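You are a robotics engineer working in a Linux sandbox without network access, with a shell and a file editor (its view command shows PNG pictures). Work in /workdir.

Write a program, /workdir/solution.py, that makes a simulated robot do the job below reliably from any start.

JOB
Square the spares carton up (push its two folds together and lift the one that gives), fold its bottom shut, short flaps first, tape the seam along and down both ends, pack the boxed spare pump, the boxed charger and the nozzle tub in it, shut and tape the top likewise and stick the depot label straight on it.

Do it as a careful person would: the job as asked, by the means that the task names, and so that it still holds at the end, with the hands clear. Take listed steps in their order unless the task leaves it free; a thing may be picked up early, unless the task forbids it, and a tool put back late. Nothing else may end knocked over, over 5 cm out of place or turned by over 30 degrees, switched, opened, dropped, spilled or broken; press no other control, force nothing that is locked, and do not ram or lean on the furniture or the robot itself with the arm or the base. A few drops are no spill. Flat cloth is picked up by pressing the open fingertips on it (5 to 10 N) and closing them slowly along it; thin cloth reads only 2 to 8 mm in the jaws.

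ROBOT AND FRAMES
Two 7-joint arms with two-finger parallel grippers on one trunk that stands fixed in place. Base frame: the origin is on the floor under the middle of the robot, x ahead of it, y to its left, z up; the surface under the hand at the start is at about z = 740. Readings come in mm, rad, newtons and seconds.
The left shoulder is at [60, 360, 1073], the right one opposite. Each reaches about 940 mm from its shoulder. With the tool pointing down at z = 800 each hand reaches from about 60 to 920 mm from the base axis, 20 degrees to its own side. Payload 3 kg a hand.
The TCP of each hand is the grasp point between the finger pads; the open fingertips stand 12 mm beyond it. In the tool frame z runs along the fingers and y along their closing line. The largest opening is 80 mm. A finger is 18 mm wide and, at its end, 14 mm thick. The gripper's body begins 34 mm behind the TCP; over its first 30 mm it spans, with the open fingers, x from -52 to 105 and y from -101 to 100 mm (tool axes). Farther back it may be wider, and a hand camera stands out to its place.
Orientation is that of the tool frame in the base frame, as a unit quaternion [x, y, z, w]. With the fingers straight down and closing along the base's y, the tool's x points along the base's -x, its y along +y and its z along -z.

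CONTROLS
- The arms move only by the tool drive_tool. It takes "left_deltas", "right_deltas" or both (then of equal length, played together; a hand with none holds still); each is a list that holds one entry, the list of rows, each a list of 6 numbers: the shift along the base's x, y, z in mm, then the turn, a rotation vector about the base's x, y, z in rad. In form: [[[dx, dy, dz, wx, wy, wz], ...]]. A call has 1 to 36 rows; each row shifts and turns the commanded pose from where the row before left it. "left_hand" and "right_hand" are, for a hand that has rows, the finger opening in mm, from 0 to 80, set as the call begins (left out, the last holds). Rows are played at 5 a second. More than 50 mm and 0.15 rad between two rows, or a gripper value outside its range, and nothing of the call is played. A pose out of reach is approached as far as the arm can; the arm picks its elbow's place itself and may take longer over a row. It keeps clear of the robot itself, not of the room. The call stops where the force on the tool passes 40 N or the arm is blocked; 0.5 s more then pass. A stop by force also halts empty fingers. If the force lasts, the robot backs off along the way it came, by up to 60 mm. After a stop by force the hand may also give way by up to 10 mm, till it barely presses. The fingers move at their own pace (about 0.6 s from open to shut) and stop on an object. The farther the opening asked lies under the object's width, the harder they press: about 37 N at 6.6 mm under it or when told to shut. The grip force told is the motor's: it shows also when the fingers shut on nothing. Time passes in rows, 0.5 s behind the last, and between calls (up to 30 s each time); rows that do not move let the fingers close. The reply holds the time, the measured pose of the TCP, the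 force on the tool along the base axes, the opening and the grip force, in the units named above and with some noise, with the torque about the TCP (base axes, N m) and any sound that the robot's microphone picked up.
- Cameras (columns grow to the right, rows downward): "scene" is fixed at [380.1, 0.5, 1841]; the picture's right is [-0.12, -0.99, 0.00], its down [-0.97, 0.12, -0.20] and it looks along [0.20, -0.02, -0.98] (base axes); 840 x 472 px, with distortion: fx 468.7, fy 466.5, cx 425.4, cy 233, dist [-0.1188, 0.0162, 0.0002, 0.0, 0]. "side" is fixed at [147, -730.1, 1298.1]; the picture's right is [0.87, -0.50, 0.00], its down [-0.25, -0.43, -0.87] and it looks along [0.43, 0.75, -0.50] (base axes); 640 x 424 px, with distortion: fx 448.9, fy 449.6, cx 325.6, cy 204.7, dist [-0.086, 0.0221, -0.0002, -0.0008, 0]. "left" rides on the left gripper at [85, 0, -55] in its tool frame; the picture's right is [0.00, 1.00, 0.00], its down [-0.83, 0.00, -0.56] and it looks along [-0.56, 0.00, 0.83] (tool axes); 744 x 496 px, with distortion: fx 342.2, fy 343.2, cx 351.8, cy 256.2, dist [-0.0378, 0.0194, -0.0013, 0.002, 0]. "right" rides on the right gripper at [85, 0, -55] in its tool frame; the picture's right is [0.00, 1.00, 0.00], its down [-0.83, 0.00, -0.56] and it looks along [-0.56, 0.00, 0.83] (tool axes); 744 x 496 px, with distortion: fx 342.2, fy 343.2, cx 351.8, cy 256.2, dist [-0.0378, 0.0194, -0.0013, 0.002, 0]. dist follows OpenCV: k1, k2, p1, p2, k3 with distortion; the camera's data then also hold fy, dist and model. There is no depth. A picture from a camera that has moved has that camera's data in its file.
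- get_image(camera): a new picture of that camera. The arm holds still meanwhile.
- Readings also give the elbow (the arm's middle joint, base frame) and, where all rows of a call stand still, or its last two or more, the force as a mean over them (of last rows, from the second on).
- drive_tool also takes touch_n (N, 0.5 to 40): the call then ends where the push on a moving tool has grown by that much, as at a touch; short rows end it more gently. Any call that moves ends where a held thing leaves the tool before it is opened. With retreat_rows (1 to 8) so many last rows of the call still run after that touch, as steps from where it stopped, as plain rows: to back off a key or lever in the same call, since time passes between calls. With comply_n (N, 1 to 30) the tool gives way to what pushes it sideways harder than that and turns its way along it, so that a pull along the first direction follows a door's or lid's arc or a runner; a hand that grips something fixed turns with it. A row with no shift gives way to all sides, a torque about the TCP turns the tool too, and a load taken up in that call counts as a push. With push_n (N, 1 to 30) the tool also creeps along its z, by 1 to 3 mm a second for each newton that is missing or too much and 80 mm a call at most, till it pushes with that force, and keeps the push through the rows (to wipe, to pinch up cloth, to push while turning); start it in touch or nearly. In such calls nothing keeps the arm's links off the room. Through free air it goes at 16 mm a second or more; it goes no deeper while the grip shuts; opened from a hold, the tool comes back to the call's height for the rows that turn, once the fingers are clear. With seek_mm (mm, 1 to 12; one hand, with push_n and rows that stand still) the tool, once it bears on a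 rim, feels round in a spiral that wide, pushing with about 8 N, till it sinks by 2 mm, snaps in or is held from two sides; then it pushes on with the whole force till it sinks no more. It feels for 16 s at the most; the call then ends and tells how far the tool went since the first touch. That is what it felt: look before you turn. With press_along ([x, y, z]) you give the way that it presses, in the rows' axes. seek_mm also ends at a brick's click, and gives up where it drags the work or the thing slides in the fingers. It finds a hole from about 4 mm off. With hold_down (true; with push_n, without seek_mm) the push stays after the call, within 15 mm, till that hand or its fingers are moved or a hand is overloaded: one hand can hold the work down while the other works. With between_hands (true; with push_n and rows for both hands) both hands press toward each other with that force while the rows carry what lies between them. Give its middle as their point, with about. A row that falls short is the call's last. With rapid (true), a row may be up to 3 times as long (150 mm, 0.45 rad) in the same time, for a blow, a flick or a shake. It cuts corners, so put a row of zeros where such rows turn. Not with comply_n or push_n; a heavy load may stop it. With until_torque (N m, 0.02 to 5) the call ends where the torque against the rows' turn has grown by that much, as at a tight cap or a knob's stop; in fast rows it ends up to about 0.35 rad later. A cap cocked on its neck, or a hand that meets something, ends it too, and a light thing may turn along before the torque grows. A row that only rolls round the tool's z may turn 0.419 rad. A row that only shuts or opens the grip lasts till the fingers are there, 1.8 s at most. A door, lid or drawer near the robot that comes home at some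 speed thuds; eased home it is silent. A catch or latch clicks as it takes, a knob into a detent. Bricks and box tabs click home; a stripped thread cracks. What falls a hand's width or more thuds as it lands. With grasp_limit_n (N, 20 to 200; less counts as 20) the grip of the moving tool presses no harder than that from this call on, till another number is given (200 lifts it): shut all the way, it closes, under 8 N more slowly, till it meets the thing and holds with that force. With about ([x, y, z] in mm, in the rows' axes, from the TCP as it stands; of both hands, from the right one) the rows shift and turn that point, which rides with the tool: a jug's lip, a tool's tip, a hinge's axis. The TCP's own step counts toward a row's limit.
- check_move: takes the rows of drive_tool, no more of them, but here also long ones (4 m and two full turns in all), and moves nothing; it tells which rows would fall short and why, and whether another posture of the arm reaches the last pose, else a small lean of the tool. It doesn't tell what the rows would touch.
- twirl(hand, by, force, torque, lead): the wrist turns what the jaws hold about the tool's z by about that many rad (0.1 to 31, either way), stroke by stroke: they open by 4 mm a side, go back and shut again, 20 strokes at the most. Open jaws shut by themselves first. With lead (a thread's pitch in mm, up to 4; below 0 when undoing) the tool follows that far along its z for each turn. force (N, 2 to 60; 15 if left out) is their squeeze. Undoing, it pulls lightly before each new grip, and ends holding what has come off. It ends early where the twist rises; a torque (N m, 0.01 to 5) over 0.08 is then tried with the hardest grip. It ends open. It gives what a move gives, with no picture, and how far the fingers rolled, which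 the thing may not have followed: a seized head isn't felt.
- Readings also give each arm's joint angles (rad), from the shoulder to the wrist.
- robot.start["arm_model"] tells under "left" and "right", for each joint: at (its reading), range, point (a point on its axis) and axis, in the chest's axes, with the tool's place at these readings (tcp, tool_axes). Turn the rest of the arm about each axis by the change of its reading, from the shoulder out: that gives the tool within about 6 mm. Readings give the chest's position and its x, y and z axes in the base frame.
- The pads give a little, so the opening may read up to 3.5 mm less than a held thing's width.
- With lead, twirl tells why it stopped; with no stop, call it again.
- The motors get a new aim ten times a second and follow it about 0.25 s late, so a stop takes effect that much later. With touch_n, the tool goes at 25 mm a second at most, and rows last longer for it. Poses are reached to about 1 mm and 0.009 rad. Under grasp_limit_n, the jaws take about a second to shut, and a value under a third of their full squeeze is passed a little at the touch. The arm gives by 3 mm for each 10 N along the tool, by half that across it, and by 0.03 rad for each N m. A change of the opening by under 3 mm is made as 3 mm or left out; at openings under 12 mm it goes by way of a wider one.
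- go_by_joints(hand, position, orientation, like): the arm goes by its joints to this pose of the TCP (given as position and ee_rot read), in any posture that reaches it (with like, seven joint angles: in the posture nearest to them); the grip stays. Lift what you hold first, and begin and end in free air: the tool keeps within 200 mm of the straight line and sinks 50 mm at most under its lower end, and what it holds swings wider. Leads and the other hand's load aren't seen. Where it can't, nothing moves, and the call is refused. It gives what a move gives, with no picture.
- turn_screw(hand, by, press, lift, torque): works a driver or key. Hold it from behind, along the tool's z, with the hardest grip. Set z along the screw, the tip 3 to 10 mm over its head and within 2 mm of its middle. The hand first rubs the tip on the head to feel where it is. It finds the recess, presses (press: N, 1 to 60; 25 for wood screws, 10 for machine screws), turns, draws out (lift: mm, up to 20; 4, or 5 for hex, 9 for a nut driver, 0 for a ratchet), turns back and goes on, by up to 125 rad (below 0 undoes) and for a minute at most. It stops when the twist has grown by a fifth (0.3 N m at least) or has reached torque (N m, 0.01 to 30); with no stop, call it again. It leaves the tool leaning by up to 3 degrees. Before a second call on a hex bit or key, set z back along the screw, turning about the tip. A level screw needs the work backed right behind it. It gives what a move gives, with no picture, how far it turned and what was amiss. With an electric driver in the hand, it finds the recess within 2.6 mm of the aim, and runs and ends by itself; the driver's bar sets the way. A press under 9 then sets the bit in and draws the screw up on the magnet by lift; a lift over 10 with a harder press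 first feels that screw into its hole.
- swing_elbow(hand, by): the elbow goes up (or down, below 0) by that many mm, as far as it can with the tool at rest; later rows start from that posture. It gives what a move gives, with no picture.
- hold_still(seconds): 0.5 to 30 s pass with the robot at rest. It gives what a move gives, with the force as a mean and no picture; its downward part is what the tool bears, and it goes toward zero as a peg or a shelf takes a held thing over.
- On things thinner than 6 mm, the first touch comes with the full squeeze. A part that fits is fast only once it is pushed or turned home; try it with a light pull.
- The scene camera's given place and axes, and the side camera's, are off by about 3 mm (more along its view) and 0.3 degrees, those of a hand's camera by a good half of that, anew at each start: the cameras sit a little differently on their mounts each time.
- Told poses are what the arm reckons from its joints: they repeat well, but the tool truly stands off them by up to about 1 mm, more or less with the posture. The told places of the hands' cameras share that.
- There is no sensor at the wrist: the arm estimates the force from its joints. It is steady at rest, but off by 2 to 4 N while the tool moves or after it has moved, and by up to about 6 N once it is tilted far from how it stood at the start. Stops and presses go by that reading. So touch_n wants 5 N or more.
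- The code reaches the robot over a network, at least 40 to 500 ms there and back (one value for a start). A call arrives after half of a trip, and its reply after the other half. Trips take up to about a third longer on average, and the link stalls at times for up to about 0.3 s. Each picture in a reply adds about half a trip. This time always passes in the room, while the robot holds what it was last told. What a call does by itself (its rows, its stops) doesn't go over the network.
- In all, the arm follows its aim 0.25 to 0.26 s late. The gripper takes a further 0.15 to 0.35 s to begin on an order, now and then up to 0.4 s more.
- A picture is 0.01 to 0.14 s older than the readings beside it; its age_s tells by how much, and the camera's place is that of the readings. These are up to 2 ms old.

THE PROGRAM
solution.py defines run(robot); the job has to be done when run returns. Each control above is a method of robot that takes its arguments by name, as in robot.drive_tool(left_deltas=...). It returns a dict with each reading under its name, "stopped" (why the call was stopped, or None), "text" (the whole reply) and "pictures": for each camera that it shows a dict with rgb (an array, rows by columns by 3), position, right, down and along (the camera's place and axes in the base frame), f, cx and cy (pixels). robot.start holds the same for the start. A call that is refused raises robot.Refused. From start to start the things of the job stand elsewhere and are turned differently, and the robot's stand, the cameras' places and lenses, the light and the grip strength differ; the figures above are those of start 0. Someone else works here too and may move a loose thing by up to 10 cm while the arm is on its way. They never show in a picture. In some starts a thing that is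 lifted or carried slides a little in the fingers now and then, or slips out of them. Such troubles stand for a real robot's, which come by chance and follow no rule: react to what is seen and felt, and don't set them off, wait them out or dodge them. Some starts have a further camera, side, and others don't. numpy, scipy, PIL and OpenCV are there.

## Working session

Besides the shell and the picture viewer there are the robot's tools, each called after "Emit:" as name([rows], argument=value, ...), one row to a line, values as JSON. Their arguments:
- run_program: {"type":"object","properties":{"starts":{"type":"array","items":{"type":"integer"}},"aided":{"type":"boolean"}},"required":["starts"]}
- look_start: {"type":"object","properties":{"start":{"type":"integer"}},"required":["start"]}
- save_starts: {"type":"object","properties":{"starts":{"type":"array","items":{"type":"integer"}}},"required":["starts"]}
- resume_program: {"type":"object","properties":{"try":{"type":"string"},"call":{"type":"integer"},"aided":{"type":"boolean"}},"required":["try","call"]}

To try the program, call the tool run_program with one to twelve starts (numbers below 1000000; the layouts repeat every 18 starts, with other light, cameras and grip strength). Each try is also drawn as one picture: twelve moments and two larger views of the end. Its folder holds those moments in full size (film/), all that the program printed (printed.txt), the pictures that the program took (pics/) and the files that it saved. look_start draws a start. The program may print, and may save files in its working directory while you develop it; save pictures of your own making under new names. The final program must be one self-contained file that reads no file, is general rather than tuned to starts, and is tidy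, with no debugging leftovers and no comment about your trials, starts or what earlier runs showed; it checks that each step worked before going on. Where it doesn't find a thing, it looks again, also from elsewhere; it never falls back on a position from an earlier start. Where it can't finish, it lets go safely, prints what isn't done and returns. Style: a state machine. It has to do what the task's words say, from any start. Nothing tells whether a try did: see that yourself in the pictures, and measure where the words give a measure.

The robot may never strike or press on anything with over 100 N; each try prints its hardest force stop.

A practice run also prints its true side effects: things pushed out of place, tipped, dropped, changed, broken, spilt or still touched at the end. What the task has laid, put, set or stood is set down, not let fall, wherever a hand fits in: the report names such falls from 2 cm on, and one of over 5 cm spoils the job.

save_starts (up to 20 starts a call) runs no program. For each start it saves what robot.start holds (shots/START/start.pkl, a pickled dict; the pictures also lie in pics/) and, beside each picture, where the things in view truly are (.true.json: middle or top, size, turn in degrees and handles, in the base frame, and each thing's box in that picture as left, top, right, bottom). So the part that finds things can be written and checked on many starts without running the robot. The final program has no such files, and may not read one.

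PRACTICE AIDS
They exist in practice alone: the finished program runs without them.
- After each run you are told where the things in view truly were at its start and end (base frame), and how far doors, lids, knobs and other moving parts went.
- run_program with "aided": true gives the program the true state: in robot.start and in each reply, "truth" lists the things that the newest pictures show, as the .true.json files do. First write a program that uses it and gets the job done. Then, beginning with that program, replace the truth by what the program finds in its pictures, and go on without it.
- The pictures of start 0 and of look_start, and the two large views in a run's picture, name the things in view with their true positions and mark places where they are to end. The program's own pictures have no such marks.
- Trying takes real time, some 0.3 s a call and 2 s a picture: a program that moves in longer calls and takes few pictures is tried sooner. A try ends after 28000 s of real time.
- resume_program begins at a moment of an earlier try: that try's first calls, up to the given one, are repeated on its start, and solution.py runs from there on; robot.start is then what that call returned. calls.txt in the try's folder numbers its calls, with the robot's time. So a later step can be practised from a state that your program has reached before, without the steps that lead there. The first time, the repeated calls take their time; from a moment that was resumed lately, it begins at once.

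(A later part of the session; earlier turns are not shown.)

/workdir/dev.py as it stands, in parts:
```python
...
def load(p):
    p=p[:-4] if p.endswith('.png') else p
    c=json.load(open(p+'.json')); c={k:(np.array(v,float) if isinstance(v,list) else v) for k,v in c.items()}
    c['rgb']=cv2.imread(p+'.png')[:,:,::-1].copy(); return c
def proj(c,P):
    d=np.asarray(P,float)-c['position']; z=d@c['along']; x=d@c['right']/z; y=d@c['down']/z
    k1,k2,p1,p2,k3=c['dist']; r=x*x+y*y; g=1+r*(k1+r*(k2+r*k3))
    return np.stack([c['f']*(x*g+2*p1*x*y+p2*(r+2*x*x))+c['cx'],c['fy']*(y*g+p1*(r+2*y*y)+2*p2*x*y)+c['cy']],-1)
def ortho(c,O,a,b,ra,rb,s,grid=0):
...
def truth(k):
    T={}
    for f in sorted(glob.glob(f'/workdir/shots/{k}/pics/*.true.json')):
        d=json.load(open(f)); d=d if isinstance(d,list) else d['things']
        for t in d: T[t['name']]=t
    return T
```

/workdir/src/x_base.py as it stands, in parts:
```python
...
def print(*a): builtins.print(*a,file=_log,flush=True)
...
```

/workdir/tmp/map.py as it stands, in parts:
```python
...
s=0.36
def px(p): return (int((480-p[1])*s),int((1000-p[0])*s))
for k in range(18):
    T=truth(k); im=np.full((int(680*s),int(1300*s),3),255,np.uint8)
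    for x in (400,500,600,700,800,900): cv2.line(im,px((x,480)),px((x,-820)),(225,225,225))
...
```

```bash
cd /workdir && cat >> dev.py <<'E'
def survey(k):
    d=[d for d in sorted(glob.glob('/workdir/runs/04[67]_start*/truth.json')) if int(d.split('start')[1].split('/')[0])%18==k][-1]
    return d[:-11],json.load(open(d))['T']
E
sed -i 's/T=truth(k);/T=survey(k)[1];/; s/def px(p): return (int((480-p\[1\])\*s),int((1000-p\[0\])\*s))/def px(p): return (int((480-p[1])*s),int((1020-p[0])*s))/' tmp/map.py && python3 tmp/map.py && python3 - <<'E'
from dev import *
for k in range(18):
    d,T=survey(k); c=load(sorted(glob.glob(d+'/pics/*right.png'))[1])
    im=ortho(c,[0,0,740],[1,0,0],[0,1,0],(340,480),(-760,-660),1).astype(float).mean(0); g=im[:,1]-im[:,2]
    e=340+np.argmax(g>(g.min()+g.max())/2)
    print(k,'edge',e,'grip',json.load(open(d+'/truth.json'))['grip'][1],*[(T[n]['centre'][:2],T[n]['yaw']) for n in ('red tape gun','leaflet') if n in T])
E
```

```text
0 edge 371 grip 33.4 ([604.0, -450.0], 3.0) ([945.0, -169.0], -100.0)
1 edge 373 grip 27.8 ([636.0, -572.0], 26.0) ([967.0, -261.0], -101.0)
2 edge 420 grip 33.4 ([639.0, -506.0], 10.0) ([989.0, -150.0], -90.0)
3 edge 423 grip 31.2 ([700.0, -512.0], 32.0) ([1026.0, -94.0], -87.0)
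4 edge 372 grip 32.5 ([610.0, -569.0], -9.0) ([961.0, -198.0], -97.0)
5 edge 420 grip 26.8 ([665.0, -618.0], 28.0) ([1002.0, -290.0], -95.0)
6 edge 366 grip 30.3 ([616.0, -608.0], -13.0) ([963.0, -176.0], -99.0)
7 edge 419 grip 20.3 ([654.0, -548.0], 16.0) ([1015.0, -170.0], -96.0)
8 edge 421 grip 20.0 ([670.0, -559.0], 5.0) ([1031.0, -220.0], -91.0)
9 edge 370 grip 21.4 ([647.0, -566.0], 2.0) ([985.0, -160.0], -88.0)
10 edge 422 grip 29.4 ([638.0, -541.0], 27.0) ([988.0, -192.0], -92.0)
11 edge 418 grip 18.2 ([693.0, -507.0], 13.0)
12 edge 420 grip 32.3 ([714.0, -517.0], 4.0)
13 edge 421 grip 23.9 ([676.0, -516.0], 12.0)
14 edge 367 grip 16.5 ([589.0, -606.0], 10.0) ([939.0, -250.0], -90.0)
15 edge 470 grip 33.7 ([697.0, -520.0], 33.0) ([1045.0, -157.0], -89.0)
16 edge 419 grip 19.3 ([691.0, -466.0], -12.0)
17 edge 421 grip 21.1 ([696.0, -551.0], 36.0)
```

View /workdir/tmp/a.png

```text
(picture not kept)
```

```bash
cd /workdir && sed -n '/^def run/,$p' runs/014_start16/solution.py | cut -c1-220; grep -v '^\[' runs/014_start16/log.txt | grep -o "lw=[0-9]*" | tr '\n' ' '; python3 - <<'E'
from dev import *
np.set_printoptions(precision=2,suppress=True,linewidth=200)
S={}
for k in range(18):
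    d,T=survey(k)
    def P(n,*pts):
        t=T[n]; a=np.radians(t['yaw']); return [np.array([t['centre'][0]+x*np.cos(a)-y*np.sin(a),t['centre'][1]+x*np.sin(a)+y*np.cos(a),z]) for x,y,z in pts]
    pts={'carton':P('spares carton',(-50,-90,752),(150,90,752),(250,-90,752),(0,0,752)),'handle':P('red tape gun',(-90,-15,785)),'hub':P('red tape gun',(35,35,794)),'roll':P('red tape gun',(35,56,794)),'lid':P('nozzle tub',(0,19,778)),'pump':P('boxed spare pump',(45,14,786),(-45,14,786)),'charger':P('boxed charger',(39,14,778)),'label':P('depot label',(32,-10,815)),'feeder':P('label feeder',(0,46,815)),'table':P('red tape gun',(-60,-90,740))}
    for f in sorted(glob.glob(d+'/pics/*t.png'))[2:]:
        c=load(f); im=cv2.blur(c['rgb'].astype(np.float32),(3,3))+4
        for n,L in pts.items():
            for p in L:
                x,y=proj(c,p)
                if 5<x<738 and 5<y<330 and np.linalg.norm(p[:2]-c['position'][:2])<330:
                    r,g,b=im[int(y+.5),int(x+.5)]; S.setdefault(n,[]).append((np.log(r/g),np.log(g/b),g))
        r,g,b=im[450,130]; S.setdefault('finger',[]).append((np.log(r/g),np.log(g/b),g))
print()
for n,v in S.items(): print(n,len(v),*[np.percentile(np.array(v)[:,i],[2,50,98]) for i in range(3)])
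E
```

```text
def run(robot):
    x=X(robot); x.pic('side')
    u,w,P=x.fr()
    def th():
        return [t['now'] if 'back' not in n else 180-t['now'] for n,t in x.T.items() if 'wall' in n and n in x.fresh][0]
    def stop(t): return P(min(-129,-120-3.5/sn(t)+52*cs(t)/sn(t)-52),0,16)
    def RR(l): return framex(-UP*cs(l)-u*sn(l),-w)
    tip=V(0,-40,12)
    def arc(t,dz=0,l=15,du=0):
        return at(P(120+170*cs(t)+2-20*sn(l)+du,0,7+170*sn(t)-80*sn(l)+dz),RR(l),tip)
    def relax(a0):
        nonlocal u,w,P
        x.go(right=[arc(a,-4) for a in range(a0,79,-5)]+[arc(a,5) for a in range(75,55,-5)],step=15); x.ang()
        x.by(right=u*70+UP*30,step=15); x.ang()
        x.pic('side'); print('rest',th()); r=robot.hold_still(seconds=15); x.upd(r); print('rest',th())
    def square():
        nonlocal u,w,P
        u,w,P=x.fr(); a=th()
        x.go(left=(stop(a)-u*8+UP*150,None),right=arc(a,60,du=15))
        x.go(left=(stop(a)-u*8,None),right=arc(a,6,du=15),step=20)
        O=V(610,-107,740); P=lambda a,b,z:O+u*a+w*b+UP*z
        A=np.linspace(a,90,8)
        x.go(right=[arc(t,4,du=-2) for t in A],left=[(stop(t),None) for t in A],step=10)
        x.go(right=arc(90,-7,du=-2),step=5); x.st('sq'); x.ang()
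        x.go(left=[(P(-190,0,60),None),(P(-220,0,120),None),(P(-380,0,300),None)]); x.ang()
        u,w,P=x.fr()
    x.cmd['right']=arc(90,-10)
    relax(90)
    square()
    for k in range(3):
        r=robot.hold_still(seconds=30); print(r['right_contact_force'])
    relax(90)
    square()
    for a in (100,110,120,130,140):
        x.go(right=[arc(a-5,-6),arc(a,-6)],step=10); x.st(a); x.ang()
    relax(140)
lw=59 lw=92 lw=92 lw=60 lw=36 lw=92 lw=93 lw=104 lw=114 lw=124 lw=134 lw=135 lw=64 lw=64 
carton 278 [0.11 0.17 0.25] [0.21 0.3  0.37] [ 87.37 111.39 141.6 ]
pump 114 [-1.3  -0.94 -0.25] [0.11 0.36 0.47] [108.17 137.67 176.24]
charger 62 [-0.11 -0.01  0.06] [-0.03  0.03  0.07] [163.65 209.   256.33]
label 36 [-0.11 -0.01  0.05] [-0.04  0.02  0.06] [176.66 215.94 255.58]
finger 144 [-0.18 -0.08  0.  ] [-0.12 -0.02  0.05] [ 86.75 110.56 137.98]
handle 49 [0.63 0.9  1.06] [-0.03  0.05  0.14] [48.   61.33 81.35]
hub 47 [0.74 0.91 1.11] [-0.05  0.05  0.11] [42.91 55.22 78.45]
roll 47 [0.23 0.36 0.44] [0.32 0.58 0.84] [ 79.04  95.33 128.51]
table 36 [-1.37 -0.84 -0.54] [0.22 0.28 0.36] [ 73.41  90.72 107.13]
lid 23 [0.13 0.18 0.23] [1.15 1.36 1.84] [136.25 161.44 185.34]
feeder 17 [-0.19 -0.09  0.01] [-0.17 -0.07 -0.03] [51.78 64.33 81.2 ]
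```

```bash
cd /workdir && ls && cat src/x_base.py
```

```text
dev.py
kin.py
last.sh
mont.py
pics
runs
shots
solution.py
src
start0
tmp
import numpy as np, cv2, json, time
from scipy.spatial.transform import Rotation as Rot, Slerp
np.set_printoptions(precision=1, suppress=True, linewidth=200)
def V(*a): return np.array(a, float)
def unit(v): v=np.asarray(v,float); return v/np.linalg.norm(v)
def frame(z, y):
    z=unit(z); y=np.asarray(y,float); y=unit(y-z*(y@z)); return np.column_stack([np.cross(y,z),y,z])
def framex(z, x):
    z=unit(z); x=np.asarray(x,float); x=unit(x-z*(x@z)); return np.column_stack([x,np.cross(z,x),z])
DOWN=frame([0,0,-1],[0,1,0]); UP=V(0,0,1)
def rz(d): return Rot.from_euler('z',d,degrees=True).as_matrix()
def ry(d): return Rot.from_euler('y',d,degrees=True).as_matrix()
def rx(d): return Rot.from_euler('x',d,degrees=True).as_matrix()
def rot(a,d): return Rot.from_rotvec(unit(a)*np.radians(d)).as_matrix()
def cs(d): return np.cos(np.radians(d))
def sn(d): return np.sin(np.radians(d))
H=('left','right')
class X:
    def __init__(s, robot):
        s.r=robot; s.last=robot.start; s.T={}; s.n=0
        if 'left_position' not in s.last: s.last=robot.hold_still(seconds=0.5); s.n+=1
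        s.cmd={h:(s.pos(h),s.rot(h)) for h in H}
        s.upd(robot.start)
    def upd(s,r):
        s.fresh=set()
        for t in r.get('truth',[]): s.T[t['name']]=t; s.fresh.add(t['name'])
    def pos(s,h): return np.array(s.last[h+'_position'],float)
    def rot(s,h): return Rot.from_quat(s.last[h+'_ee_rot']).as_matrix()
    def force(s,h): return np.array(s.last[h+'_contact_force'],float)
    def go(s,step=40,ang=0.12,**kw):
        tg={h:kw.pop(h) for h in H if h in kw}
        tg={h:(v if isinstance(v,list) else [v]) for h,v in tg.items()}
        m=max(len(v) for v in tg.values())
        cur={h:s.cmd[h] for h in tg}; rows={h:[] for h in tg}; poses={h:[] for h in tg}
        for k in range(m):
            d={}
            for h,v in tg.items():
                p,R=v[min(k,len(v)-1)]
                p=cur[h][0] if p is None else np.asarray(p,float); R=cur[h][1] if R is None else R
                d[h]=(p-cur[h][0],Rot.from_matrix(R@cur[h][1].T).as_rotvec())
            n=max(1,*[int(np.ceil(max(np.linalg.norm(a)/step,np.linalg.norm(b)/ang)-1e-6)) for a,b in d.values()])
            for h,(a,b) in d.items():
                for i in range(n):
                    rows[h].append([float(v) for v in (*(a/n),*(b/n))])
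                    cur[h]=(cur[h][0]+a/n,Rot.from_rotvec(b/n).as_matrix()@cur[h][1]); poses[h].append(cur[h])
        N=len(next(iter(rows.values())))
        for i in range(0,N,36):
            s.last=s.r.drive_tool(**{h+'_deltas':[rows[h][i:i+36]] for h in tg},**kw); s.n+=1
            for h in tg: s.cmd[h]=poses[h][min(i+35,N-1)]
            if s.last['stopped']:
                print('  STOP',s.n,s.last['stopped'][:260])
                for h in H: s.cmd[h]=(s.pos(h),s.rot(h))
                s.upd(s.last); return False
            if 'push_n' in kw or 'comply_n' in kw:
                for h in tg: s.cmd[h]=(s.pos(h),s.rot(h))
        for h in tg:
            e=np.linalg.norm(s.pos(h)-s.cmd[h][0]); a=Rot.from_matrix(s.rot(h)@s.cmd[h][1].T).magnitude()
            if (e>3 or a>0.03) and np.linalg.norm(s.force(h))<4:
                print('  OFF',s.n,h,round(e,1),round(a,2),s.last[h+'_joint angles'],snd(s))
                if e>15: s.cmd[h]=(s.pos(h),s.rot(h))
        s.upd(s.last)
        return True
    def by(s,**kw):
        for h in H:
            if h in kw: kw[h]=(s.cmd[h][0]+np.asarray(kw[h],float),None)
        return s.go(**kw)
    def grip(s,h,w,**kw):
        return s.go(**{h:(None,None),h+'_hand':w},**kw)
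    def pic(s,*cams):
        out=set()
        for c in cams:
            try: r=s.r.get_image(camera=c)
            except s.r.Refused: continue
            s.n+=1; s.upd(r); out|=s.fresh
        s.fresh=out
    def st(s,t):
        print(f'[{s.n}]',t,'L',s.pos('left'),s.force('left'),s.last['left_gripper_width'],'R',s.pos('right'),s.force('right'),s.last['right_gripper_width'])
    def ang(s):
        print('     ',' '.join(''.join(w[0] for w in n.split()[2:])+'=%d'%t['now'] for n,t in sorted(s.T.items()) if 'now' in t and n in s.fresh),
          *[(V(*s.T[n].get('centre',s.T[n].get('top'))).astype(int).tolist(),s.T[n]['yaw'],s.T[n].get('tilt')) for n in ('spares carton','spares carton inside') if n in s.fresh][:1])
    def look(s,h,target,d,R):
        cam=R@V(85,0,-55); al=R@V(-0.56,0,0.83)
        s.go(**{h:(np.asarray(target,float)-al*d-cam,R)})
        s.pic(h)
    def fr(s):
        c=s.T['spares carton']; O=V(*c['centre'][:2],740)
        u=V(cs(c['yaw']),sn(c['yaw']),0); w=np.cross(UP,u)
        return u,w,lambda a,b,z:O+u*a+w*b+UP*z
def at(p,R,tip): return (p-R@np.asarray(tip,float),R)
import builtins
_log=open('log.txt','w')
def print(*a): builtins.print(*a,file=_log,flush=True)
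def gun(d,a):
    n=UP; s=np.cross(d,n)
    return np.column_stack([cs(a)*n+cs(a+90)*d,sn(a)*n+sn(a+90)*d,-s])
def still(x,t=0.5):
    x.last=x.r.hold_still(seconds=t); x.upd(x.last); x.n+=1
def snd(x):
    return [l for l in x.last['text'].split('\n') if not l.startswith(('left','right','chest','time',"stops","hardest"))]
def jn(x): print('   q',np.round(x.last['left_joint angles'],2).tolist(),np.round(x.last['right_joint angles'],2).tolist())
def parts(x):
    for n,t in sorted(x.T.items()):
        if 'carton' in n and n in x.fresh: print('     ',n[14:],t.get('centre',t.get('top')),t.get('pivot',t.get('yaw')),t.get('axis',t.get('tilt')),t.get('now'))
ARM={'left': {'at': [0.16982, -0.048, 0.0754, 2.18271, 0.00401, 1.00671, 0.24173], 'axis': [[0.0, 0.0, -1.0], [0.169, 0.9856, 0.0], [0.0473, -0.0081, -0.9988], [0.2427, 0.9701, 0.0036], [-0.8203, 0.2033, 0.5345], [0.2406, 0.9706, 0.0002], [-0.0001, -0.0001, 1.0]], 'point': [[60.0, 360.0, 0.0], [60.0, 360.0, 0.0], [45.0, 362.6, 315.6], [125.0, 342.5, 319.6], [482.7, 253.5, 184.0], [482.7, 253.5, 184.0], [568.1, 232.4, 77.0]], 'tcp': [568.2, 232.4, -23.0], 'tool_axes': [[-1.0, 0.0013, -0.0001], [0.0013, 1.0, 0.0001], [0.0001, 0.0001, -1.0]], 'range': [[-2.86234, 2.86234], [-1.72788, 1.72788], [-2.86234, 2.86234], [0.10472, 3.03687], [-2.86234, 2.86234], [-0.57596, 3.12414], [-3.64774, 2.07694]]}, 'right': {'at': [0.3077, -0.13317, 0.08901, 2.26596, 0.01326, 1.00932, 0.38764], 'axis': [[0.0, 0.0, 1.0], [-0.3029, 0.953, 0.0], [-0.1265, -0.0402, 0.9912], [-0.3857, 0.9226, -0.0118], [0.7829, 0.3205, -0.5333], [-0.3792, 0.9253, -0.0006], [-0.0008, -0.001, -1.0]], 'point': [[60.0, -360.0, 0.0], [60.0, -360.0, 0.0], [20.0, -372.7, 313.2], [95.4, -341.0, 324.1], [436.3, -200.2, 189.1], [436.3, -200.2, 189.1], [517.7, -167.0, 82.0]],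 'tcp': [517.6, -167.1, -18.0], 'tool_axes': [[-1.0, -0.0013, 0.0008], [-0.0013, 1.0, -0.001], [-0.0008, -0.001, -1.0]], 'range': [[-2.86234, 2.86234], [-1.72788, 1.72788], [-2.86234, 2.86234], [0.10472, 3.03687], [-2.86234, 2.86234], [-0.57596, 3.12414], [-3.64774, 2.07694]]}}
def fk(h,q):
    m={k:np.array(v,float) for k,v in ARM[h].items()}; R=np.eye(3); t=V(0,0,1072.9); P=[];A=[]
    for i in range(7):
        a=unit(m['axis'][i]); p=m['point'][i]; P.append(R@p+t); A.append(R@a)
        r=Rot.from_rotvec(a*(q[i]-m['at'][i])).as_matrix(); t=t+R@(p-r@p); R=R@r
    return R@m['tcp']+t, R@m['tool_axes'].T, np.array(P), np.array(A)
def balls(h,q,wd,extra=()):
    t,R,P,A=fk(h,q); B=[]; W=P[4]; z=A[4]*(1 if h=='right' else -1); y=A[5]
    for l,b,r in ((0,0,50),(50,0,52),(80,0,50),(0,220,60),(0,290,58),(52,180,42),(80,140,28),(85,110,28),(90,80,28),(95,50,30)): B.append(('fore',W+y*l-z*b,r))
    for l in (-55,0,55): B.append(('elbow',P[3]+A[3]*l,58))
    for b in (130,160,195,240): B.append(('wrist',t-R[:,2]*b,47))
    B.append(('knob',t+R@V(0,70,-115),25))
    for yy in range(-83,84,15):
        for b,r in ((51,17),(76,24)): B.append(('slab',t+R@V(0,np.clip(yy,r-101,101-r),-b),r))
    B+= [('box',t+R@V(-38,0,-58),17),('box',t+R@V(-38,0,-68),17),('cam',t+R@V(90,0,-63),19),('stalk',t+R@V(60,0,-85),12)]
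    for s in (-1,1):
        for b in (4,-10,-25): B.append(('finger',t+R@V(0,s*(wd/2+7),b),8))
    return B+[(n,t+R@p,r) for n,p,r in extra]
def gunballs(T,h):
    B=[('handle',V(a,-15.5,0),15) for a in range(-142,-30,20)]+[('roll',V(34+32*cs(a),9+32*sn(a),0),29) for a in range(0,360,30)]+[('roller',V(141,-50.5,z),12) for z in(-16,0,14)]
    return [(n,T.T@(p-h),r) for n,p,r in B]
def gap(L,Rr):
    D=np.linalg.norm(np.array([b[1] for b in L])[:,None]-np.array([b[1] for b in Rr]),axis=2)-np.array([b[2] for b in L])[:,None]-np.array([b[2] for b in Rr])
    i,j=np.unravel_index(D.argmin(),D.shape); return '%d %s-%s'%(D.min(),L[i][0],Rr[j][0])
def clear(x,extra=()):
    return gap(*[balls(h,x.last[h+'_joint angles'],x.last[h+'_gripper_width'],extra if h=='right' else ()) for h in H])
def joints(x,h,pose,like):
    x.last=x.r.go_by_joints(hand=h,position=[float(a) for a in pose[0]],orientation=[float(a) for a in Rot.from_matrix(pose[1]).as_quat()],like=like); x.n+=1; x.upd(x.last); x.cmd[h]=pose
```

```bash
cd /workdir && cat dev.py kin.py mont.py last.sh && ls runs | tr '\n' ' '
```

```text
import json,cv2,numpy as np
def load(p):
    p=p[:-4] if p.endswith('.png') else p
    c=json.load(open(p+'.json')); c={k:(np.array(v,float) if isinstance(v,list) else v) for k,v in c.items()}
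    c['rgb']=cv2.imread(p+'.png')[:,:,::-1].copy(); return c
def proj(c,P):
    d=np.asarray(P,float)-c['position']; z=d@c['along']; x=d@c['right']/z; y=d@c['down']/z
    k1,k2,p1,p2,k3=c['dist']; r=x*x+y*y; g=1+r*(k1+r*(k2+r*k3))
    return np.stack([c['f']*(x*g+2*p1*x*y+p2*(r+2*x*x))+c['cx'],c['fy']*(y*g+p1*(r+2*y*y)+2*p2*x*y)+c['cy']],-1)
def ortho(c,O,a,b,ra,rb,s,grid=0):
    A,B=np.meshgrid(np.arange(ra[0],ra[1],1/s),np.arange(rb[1],rb[0],-1/s))
    uv=proj(c,np.asarray(O,float)+A[...,None]*np.asarray(a,float)+B[...,None]*np.asarray(b,float)).astype(np.float32)
    im=cv2.remap(c['rgb'][:,:,::-1].copy(),uv[...,0],uv[...,1],cv2.INTER_CUBIC)
    if grid:
        ov=im.copy()
        for g in range(int(np.ceil(ra[0]/grid))*grid,ra[1],grid):
            x=int((g-ra[0])*s); cv2.line(ov,(x,0),(x,im.shape[0]),(255,255,255),1); cv2.putText(im,str(g),(x+1,10),0,0.35,(0,255,255))
        for g in range(int(np.ceil(rb[0]/grid))*grid,rb[1],grid):
            y=int((rb[1]-g)*s); cv2.line(ov,(0,y),(im.shape[1],y),(255,255,255),1); cv2.putText(im,str(g),(0,y-1),0,0.35,(0,255,255))
        im=cv2.addWeighted(im,0.8,ov,0.2,0)
    return im
import glob
def truth(k):
    T={}
    for f in sorted(glob.glob(f'/workdir/shots/{k}/pics/*.true.json')):
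        d=json.load(open(f)); d=d if isinstance(d,list) else d['things']
        for t in d: T[t['name']]=t
    return T
def survey(k):
    d=[d for d in sorted(glob.glob('/workdir/runs/04[67]_start*/truth.json')) if int(d.split('start')[1].split('/')[0])%18==k][-1]
    return d[:-11],json.load(open(d))['T']
import pickle,numpy as np
from scipy.spatial.transform import Rotation as Rot
np.set_printoptions(precision=2, suppress=True, linewidth=200)
S=pickle.load(open('/workdir/shots/16/start.pkl','rb'))
M={h:{k:np.array(v,float) for k,v in m.items()} for h,m in S['arm_model'].items() if h in('left','right')}; C=np.array(S['chest position'])
def rod(a,t):
    K=np.array([[0,-a[2],a[1]],[a[2],0,-a[0]],[-a[1],a[0],0]]); return np.eye(3)+np.sin(t)*K+(1-np.cos(t))*K@K
def fk(h,q):
    m=M[h]; R=np.eye(3); t=C.copy(); P=[];A=[]
    for i in range(7):
        a=m['axis'][i]/np.linalg.norm(m['axis'][i]); p=m['point'][i]
        P.append(R@p+t); A.append(R@a)
        r=rod(a,q[i]-m['at'][i]); t=t+R@(p-r@p); R=R@r
    return R@m['tcp']+t, R@m['tool_axes'].T, np.array(P), np.array(A)
def ik(h,p,R,q,it=60):
    q=np.array(q,float); lo,hi=M[h]['range'].T
    for k in range(it):
        t,r,P,A=fk(h,q)
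        e=np.r_[p-t,300*Rot.from_matrix(R@r.T).as_rotvec()]
        n=np.linalg.norm(e)
        if n<0.3: break
        J=np.r_[np.cross(A,t-P).T,300*A.T]
        if n>100: e=e*100/n
        free=np.ones(7,bool)
        for _ in range(3):
            Jf=J*free; dq=Jf.T@np.linalg.solve(Jf@Jf.T+100*np.eye(6),e)
            bad=((q<=lo+1e-6)&(dq<0))|((q>=hi-1e-6)&(dq>0))
            if not bad.any(): break
            free&=~bad
        q=np.clip(q+dq,lo,hi)
    return q,n
def margin(h,q):
    lo,hi=M[h]['range'].T; return np.minimum(q-lo,hi-q)
def sols(h,p,R,n=25,seed=0):
    rng=np.random.default_rng(seed); out=[]
    for k in range(n):
        q0=M[h]['at']+rng.normal(0,1,7)*[0.7,0.4,0.7,0.3,1,0.5,1.3]*(k>0)
        q,e=ik(h,np.asarray(p,float),R,np.clip(q0,*M[h]['range'].T))
        if e<1: out.append((margin(h,q).min(),q,fk(h,q)[2][3]))
    return sorted(out,key=lambda a:-a[0])
#!/usr/bin/env python3
import sys,cv2,numpy as np,os
# mont.py out cols scale files...
out,cols,sc=sys.argv[1],int(sys.argv[2]),float(sys.argv[3])
ims=[]
for f in sys.argv[4:]:
    crop=None
    if '@' in f: f,c=f.split('@'); crop=[int(v) for v in c.split(',')]
    im=cv2.imread(f)
    if crop: im=im[crop[1]:crop[3],crop[0]:crop[2]]
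    im=cv2.resize(im,None,fx=sc,fy=sc,interpolation=cv2.INTER_AREA if sc<1 else cv2.INTER_CUBIC)
    cv2.putText(im,os.path.basename(f)[:-4],(4,14),0,0.5,(0,255,255),1)
    ims.append(im)
H=max(i.shape[0] for i in ims);W=max(i.shape[1] for i in ims)
rows=(len(ims)+cols-1)//cols
M=np.zeros((rows*H,cols*W,3),np.uint8)
for k,i in enumerate(ims): M[k//cols*H:k//cols*H+i.shape[0],k%cols*W:k%cols*W+i.shape[1]]=i
cv2.imwrite(out,M)
#!/bin/bash
# last.sh [cols scale] : log of newest run + montage of its pictures
d=runs/$(ls runs | tail -1); echo $d; cat $d/log.txt 2>/dev/null
f=$(ls $d/pics/*.png | grep -v '/000_' | grep -E "${3:-.}")
[ -n "$f" ] && python3 mont.py tmp/a.png ${1:-3} ${2:-0.75} $f
002_start0 003_start0 004_start16 005_start16 006_start16 007_start16 008_start16 009_start16 010_start7 011_start7 012_start7 013_start16 014_start16 015_start16 016_start16 017_start16 018_start16 019_start16 020_start16 021_start16 022_start16 023_start16 024_start16 025_start16 026_start16 027_start16 028_start16 029_start16 030_start16 031_start16 032_start16 033_start16 034_start16 035_start16 036_start16 037_start16 038_start16 039_start16 040_start16 041_start16 042_start16 043_start16 044_start16 045_start16 046_start18 046_start19 046_start20 046_start21 046_start22 046_start23 046_start24 046_start25 046_start26 047_start27 047_start28 047_start29 047_start30 047_start31 047_start32 047_start33 047_start34 047_start35 047_start41 
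```

```bash
cd /workdir && for r in 013 014 018 021; do echo "#### $r"; sed -n '/^def run/,$p' runs/${r}_start16/solution.py; done
```

```text
#### 013
def run(robot):
    x=X(robot)
    u,w,P=x.fr()
    RL=framex(-UP,-u); lr=-12; RR=framex(-UP*cs(lr)-u*sn(lr),u); t=V(-9,0,12); F=27
    x.go(right=(P(310,0,200),RR),left=(P(-140,0,200),RL),left_hand=40,right_hand=40,ang=0.08)
    x.go(left=[at(P(-128,0,20),RL,t)],right=[at(P(298,0,20),RR,t)],step=30)
    x.go(left=[at(P(-128,0,2),RL,t),at(P(-121+F*0.45,0,2),RL,t)],right=[at(P(298,0,3),RR,t),at(P(292-F*0.45,0,3),RR,t),at(P(292-F*0.45,0,13),RR,t)],step=4)
    x.st('push'); x.pic('side'); x.ang()
    def stop(t): return P(min(-129,-120-3.5/sn(t)+52*cs(t)/sn(t)-52),0,14)
    def arc0(a): return at(P(120+170*cs(a)+3*sn(a)-4,0,170*sn(a)-3),RR,t)
    x.go(right=[arc0(a) for a in (15,25,35,45,55,62)],left=[(stop(a),None) for a in (15,25,35,45,55,62)],step=10); x.st(62); x.ang()
    x.go(right=[arc0(a) for a in (55,45,35,25,12)],left=[(stop(a),None) for a in (55,45,35,25,12)],step=15); x.st(12); x.ang()
    x.by(right=u*15); x.ang()
    u,w,P=x.fr()
    def RR(l): return framex(-UP*cs(l)-u*sn(l),-w)
    tip=V(0,-40,12)
    def arc(t,dz=0,l=15,du=0):
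        return at(P(120+170*cs(t)+2-20*sn(l)+du,0,7+170*sn(t)-80*sn(l)+dz),RR(l),tip)
    x.by(right=UP*60)
    x.go(right=arc(12,60,du=15),right_hand=80,ang=0.08)
    x.go(right=[arc(12,6,du=15),arc(12,6,du=-6)],step=10); x.st('regrip'); x.ang()
    x.go(right=[arc(a,6,du=-4) for a in (20,30,40,50,60)],left=[(stop(a),None) for a in (20,30,40,50,60)],step=10); x.st(60); x.ang()
    for t in (70,80,90):
        x.go(right=arc(t,3 if t<75 else 0),left=(stop(t),None),step=8); x.st(t); x.ang()
    for k in range(8):
        if x.force('right')[2]>8: break
        x.by(right=-UP*2); x.st('press'); x.ang()
    x.go(left=[(P(-190,0,60),None),(P(-220,0,120),None),(P(-330,0,250),None)]); x.st('free'); x.pic('side','scene'); x.ang()
    for n,t in x.T.items():
        if 'carton' in n and n in x.fresh and 'pivot' in t: print(n,t['centre'],t['pivot'])
#### 014
def run(robot):
    x=X(robot); x.pic('side')
    u,w,P=x.fr()
    def th():
        return [t['now'] if 'back' not in n else 180-t['now'] for n,t in x.T.items() if 'wall' in n and n in x.fresh][0]
    def stop(t): return P(min(-129,-120-3.5/sn(t)+52*cs(t)/sn(t)-52),0,16)
    def RR(l): return framex(-UP*cs(l)-u*sn(l),-w)
    tip=V(0,-40,12)
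    def arc(t,dz=0,l=15,du=0):
        return at(P(120+170*cs(t)+2-20*sn(l)+du,0,7+170*sn(t)-80*sn(l)+dz),RR(l),tip)
    def relax(a0):
        nonlocal u,w,P
        x.go(right=[arc(a,-4) for a in range(a0,79,-5)]+[arc(a,5) for a in range(75,55,-5)],step=15); x.ang()
        x.by(right=u*70+UP*30,step=15); x.ang()
        x.pic('side'); print('rest',th()); r=robot.hold_still(seconds=15); x.upd(r); print('rest',th())
    def square():
        nonlocal u,w,P
        u,w,P=x.fr(); a=th()
        x.go(left=(stop(a)-u*8+UP*150,None),right=arc(a,60,du=15))
        x.go(left=(stop(a)-u*8,None),right=arc(a,6,du=15),step=20)
        O=V(610,-107,740); P=lambda a,b,z:O+u*a+w*b+UP*z
        A=np.linspace(a,90,8)
        x.go(right=[arc(t,4,du=-2) for t in A],left=[(stop(t),None) for t in A],step=10)
        x.go(right=arc(90,-7,du=-2),step=5); x.st('sq'); x.ang()
        x.go(left=[(P(-190,0,60),None),(P(-220,0,120),None),(P(-380,0,300),None)]); x.ang()
        u,w,P=x.fr()
    x.cmd['right']=arc(90,-10)
    relax(90)
    square()
    for k in range(3):
        r=robot.hold_still(seconds=30); print(r['right_contact_force'])
    relax(90)
    square()
    for a in (100,110,120,130,140):
        x.go(right=[arc(a-5,-6),arc(a,-6)],step=10); x.st(a); x.ang()
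    relax(140)
#### 018
def run(robot):
    x=X(robot); x.pic('side')
    u,w,P=x.fr(); g=15
    def hands(C,u,roll,half,sh=0):
        w=np.cross(UP,u); c=UP*cs(roll)+w*sn(roll); o={}
        for h,s in (('left',1),('right',-1)):
            R=framex(s*u*cs(g)-c*sn(g),c); o[h]=at(C-s*u*half,R,(9,0,12))
        return o
    def seq(L): return {h:[o[h] for o in L] for h in H}
    def ly(t,gap): return hands(P(130*cs(t),0,3+130*sn(t)),u,-45,120+3.5/sn(t)+27*cs(t)/sn(t)+gap)
    x.by(right=UP*120)
    x.go(**hands(P(50,0,260),u,-45,210),left_hand=50,right_hand=50,ang=0.08); x.st('pre'); jn(x)
    x.go(**ly(64,30)); x.st('near'); jn(x); x.ang(); x.pic('side')
    x.go(**seq([ly(64,3),ly(70,1),ly(80,1),ly(90,1)]),step=8); x.st('sq'); x.ang()
    x.go(**ly(90,-4),step=3); x.st('squeeze'); x.ang(); x.pic('side')
    C=P(0,0,133); u2=V(0,-1,0)
    x.go(**hands(C+UP*70,u,-45,119.5),step=15); x.st('lift'); x.ang()
    C2=V(530+45,-200,740+135.5)
    x.go(**seq([hands((C+UP*70)*(1-k)+(C2+UP*70)*k,unit(u*(1-k)+u2*k),-45+90*k,119.5) for k in np.linspace(0,1,25)[1:]]),ang=0.08); x.st('turned'); jn(x); x.pic('side'); x.ang(); parts(x)
    x.go(**hands(C2+UP*2,u2,45,119.5),step=10); x.st('down'); x.ang()
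    x.go(**seq([hands(C2+UP*2,u2,45,135)]),step=3); x.go(**hands(C2+UP*2,u2,45,200),step=15); x.st('open'); x.pic('scene','side'); x.ang(); parts(x)
#### 021
def run(robot):
    x=X(robot); x.pic('side','scene')
    u=V(0,-1,0); v=V(1,0,0); C=V(530,-196,923)
    def P(a,b,z): return C+u*a+v*b+UP*z
    S={'left':-1,'right':1}; g=17
    def end(h,a,b,z,e=-9): return at(P(S[h]*a,b,z),framex(-S[h]*u*cs(g)-UP*sn(g),UP),(e,0,12))
    def short(h,a,r=32): return end(h,122-r*sn(a)+2*cs(a),0,r*cs(a)+2*sn(a))
    x.go(**{h:end(h,150,0,32) for h in H},left_hand=60,right_hand=60,ang=0.08); x.st('pre'); x.ang()
    for A in ((0,15,30),(45,60),(75,90,100)):
        x.go(**{h:[short(h,a) for a in A] for h in H},step=5); x.st(A); x.ang()
    x.by(left=-UP*3,right=-UP*3); x.st('more'); x.ang()
    RA=framex(-UP*cs(20)-v*sn(20),-v)
    def A(a,b,z): return at(P(a,b,z),RA,(-9,0,12))
    x.go(left=[end('left',110,0,35),end('left',170,0,120),A(-30,5,130)],left_hand=80,ang=0.08); x.st('over'); x.pic('side'); x.ang()
    x.go(left=[A(-20,5,60)],step=15); x.st('A1'); x.ang()
    x.go(left=[A(-8,7,35),A(0,20,2)],step=8); x.st('A2'); x.ang()
    x.go(right=[end('right',110,0,15),end('right',150,0,40),end('right',150,-87,105),end('right',102,-87,100)],right_hand=0,step=20); x.st('B'); x.pic('side'); x.ang()
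    def lg(a,p=3): return end('right',102,-87+85*sn(a),4+85*cs(a)+2*sn(a)-p)
    for L in ((0,),(8,16,24),(35,45),(55,65),(78,90)):
        x.go(right=[lg(a) for a in L],step=6); x.st(L); x.ang()
    x.pic('side')
    RV=framex(-UP,-v)
    def l2(a,p=3): return at(P(-30,87-85*sn(a),4+85*cs(a)+2*sn(a)-p),RV,(0,0,12))
    x.go(left=[A(0,15,20),A(-30,10,115),l2(0,-15)],step=20,ang=0.08); x.st('A up'); x.ang()
    for L in ((0,),(8,16,24),(35,45),(55,65)):
        x.go(left=[l2(a) for a in L],step=6); x.st(L); x.ang()
    x.go(right=[end('right',102,-2,30),end('right',102,-20,75),end('right',200,0,120)],step=20); x.st('B off'); x.ang()
    x.go(left=[l2(78),l2(90)],step=6); x.st(90); x.ang()
    x.go(left=[l2(70),l2(45,-30),l2(45,-100)],step=15); x.pic('side','scene'); x.ang(); parts(x)
```

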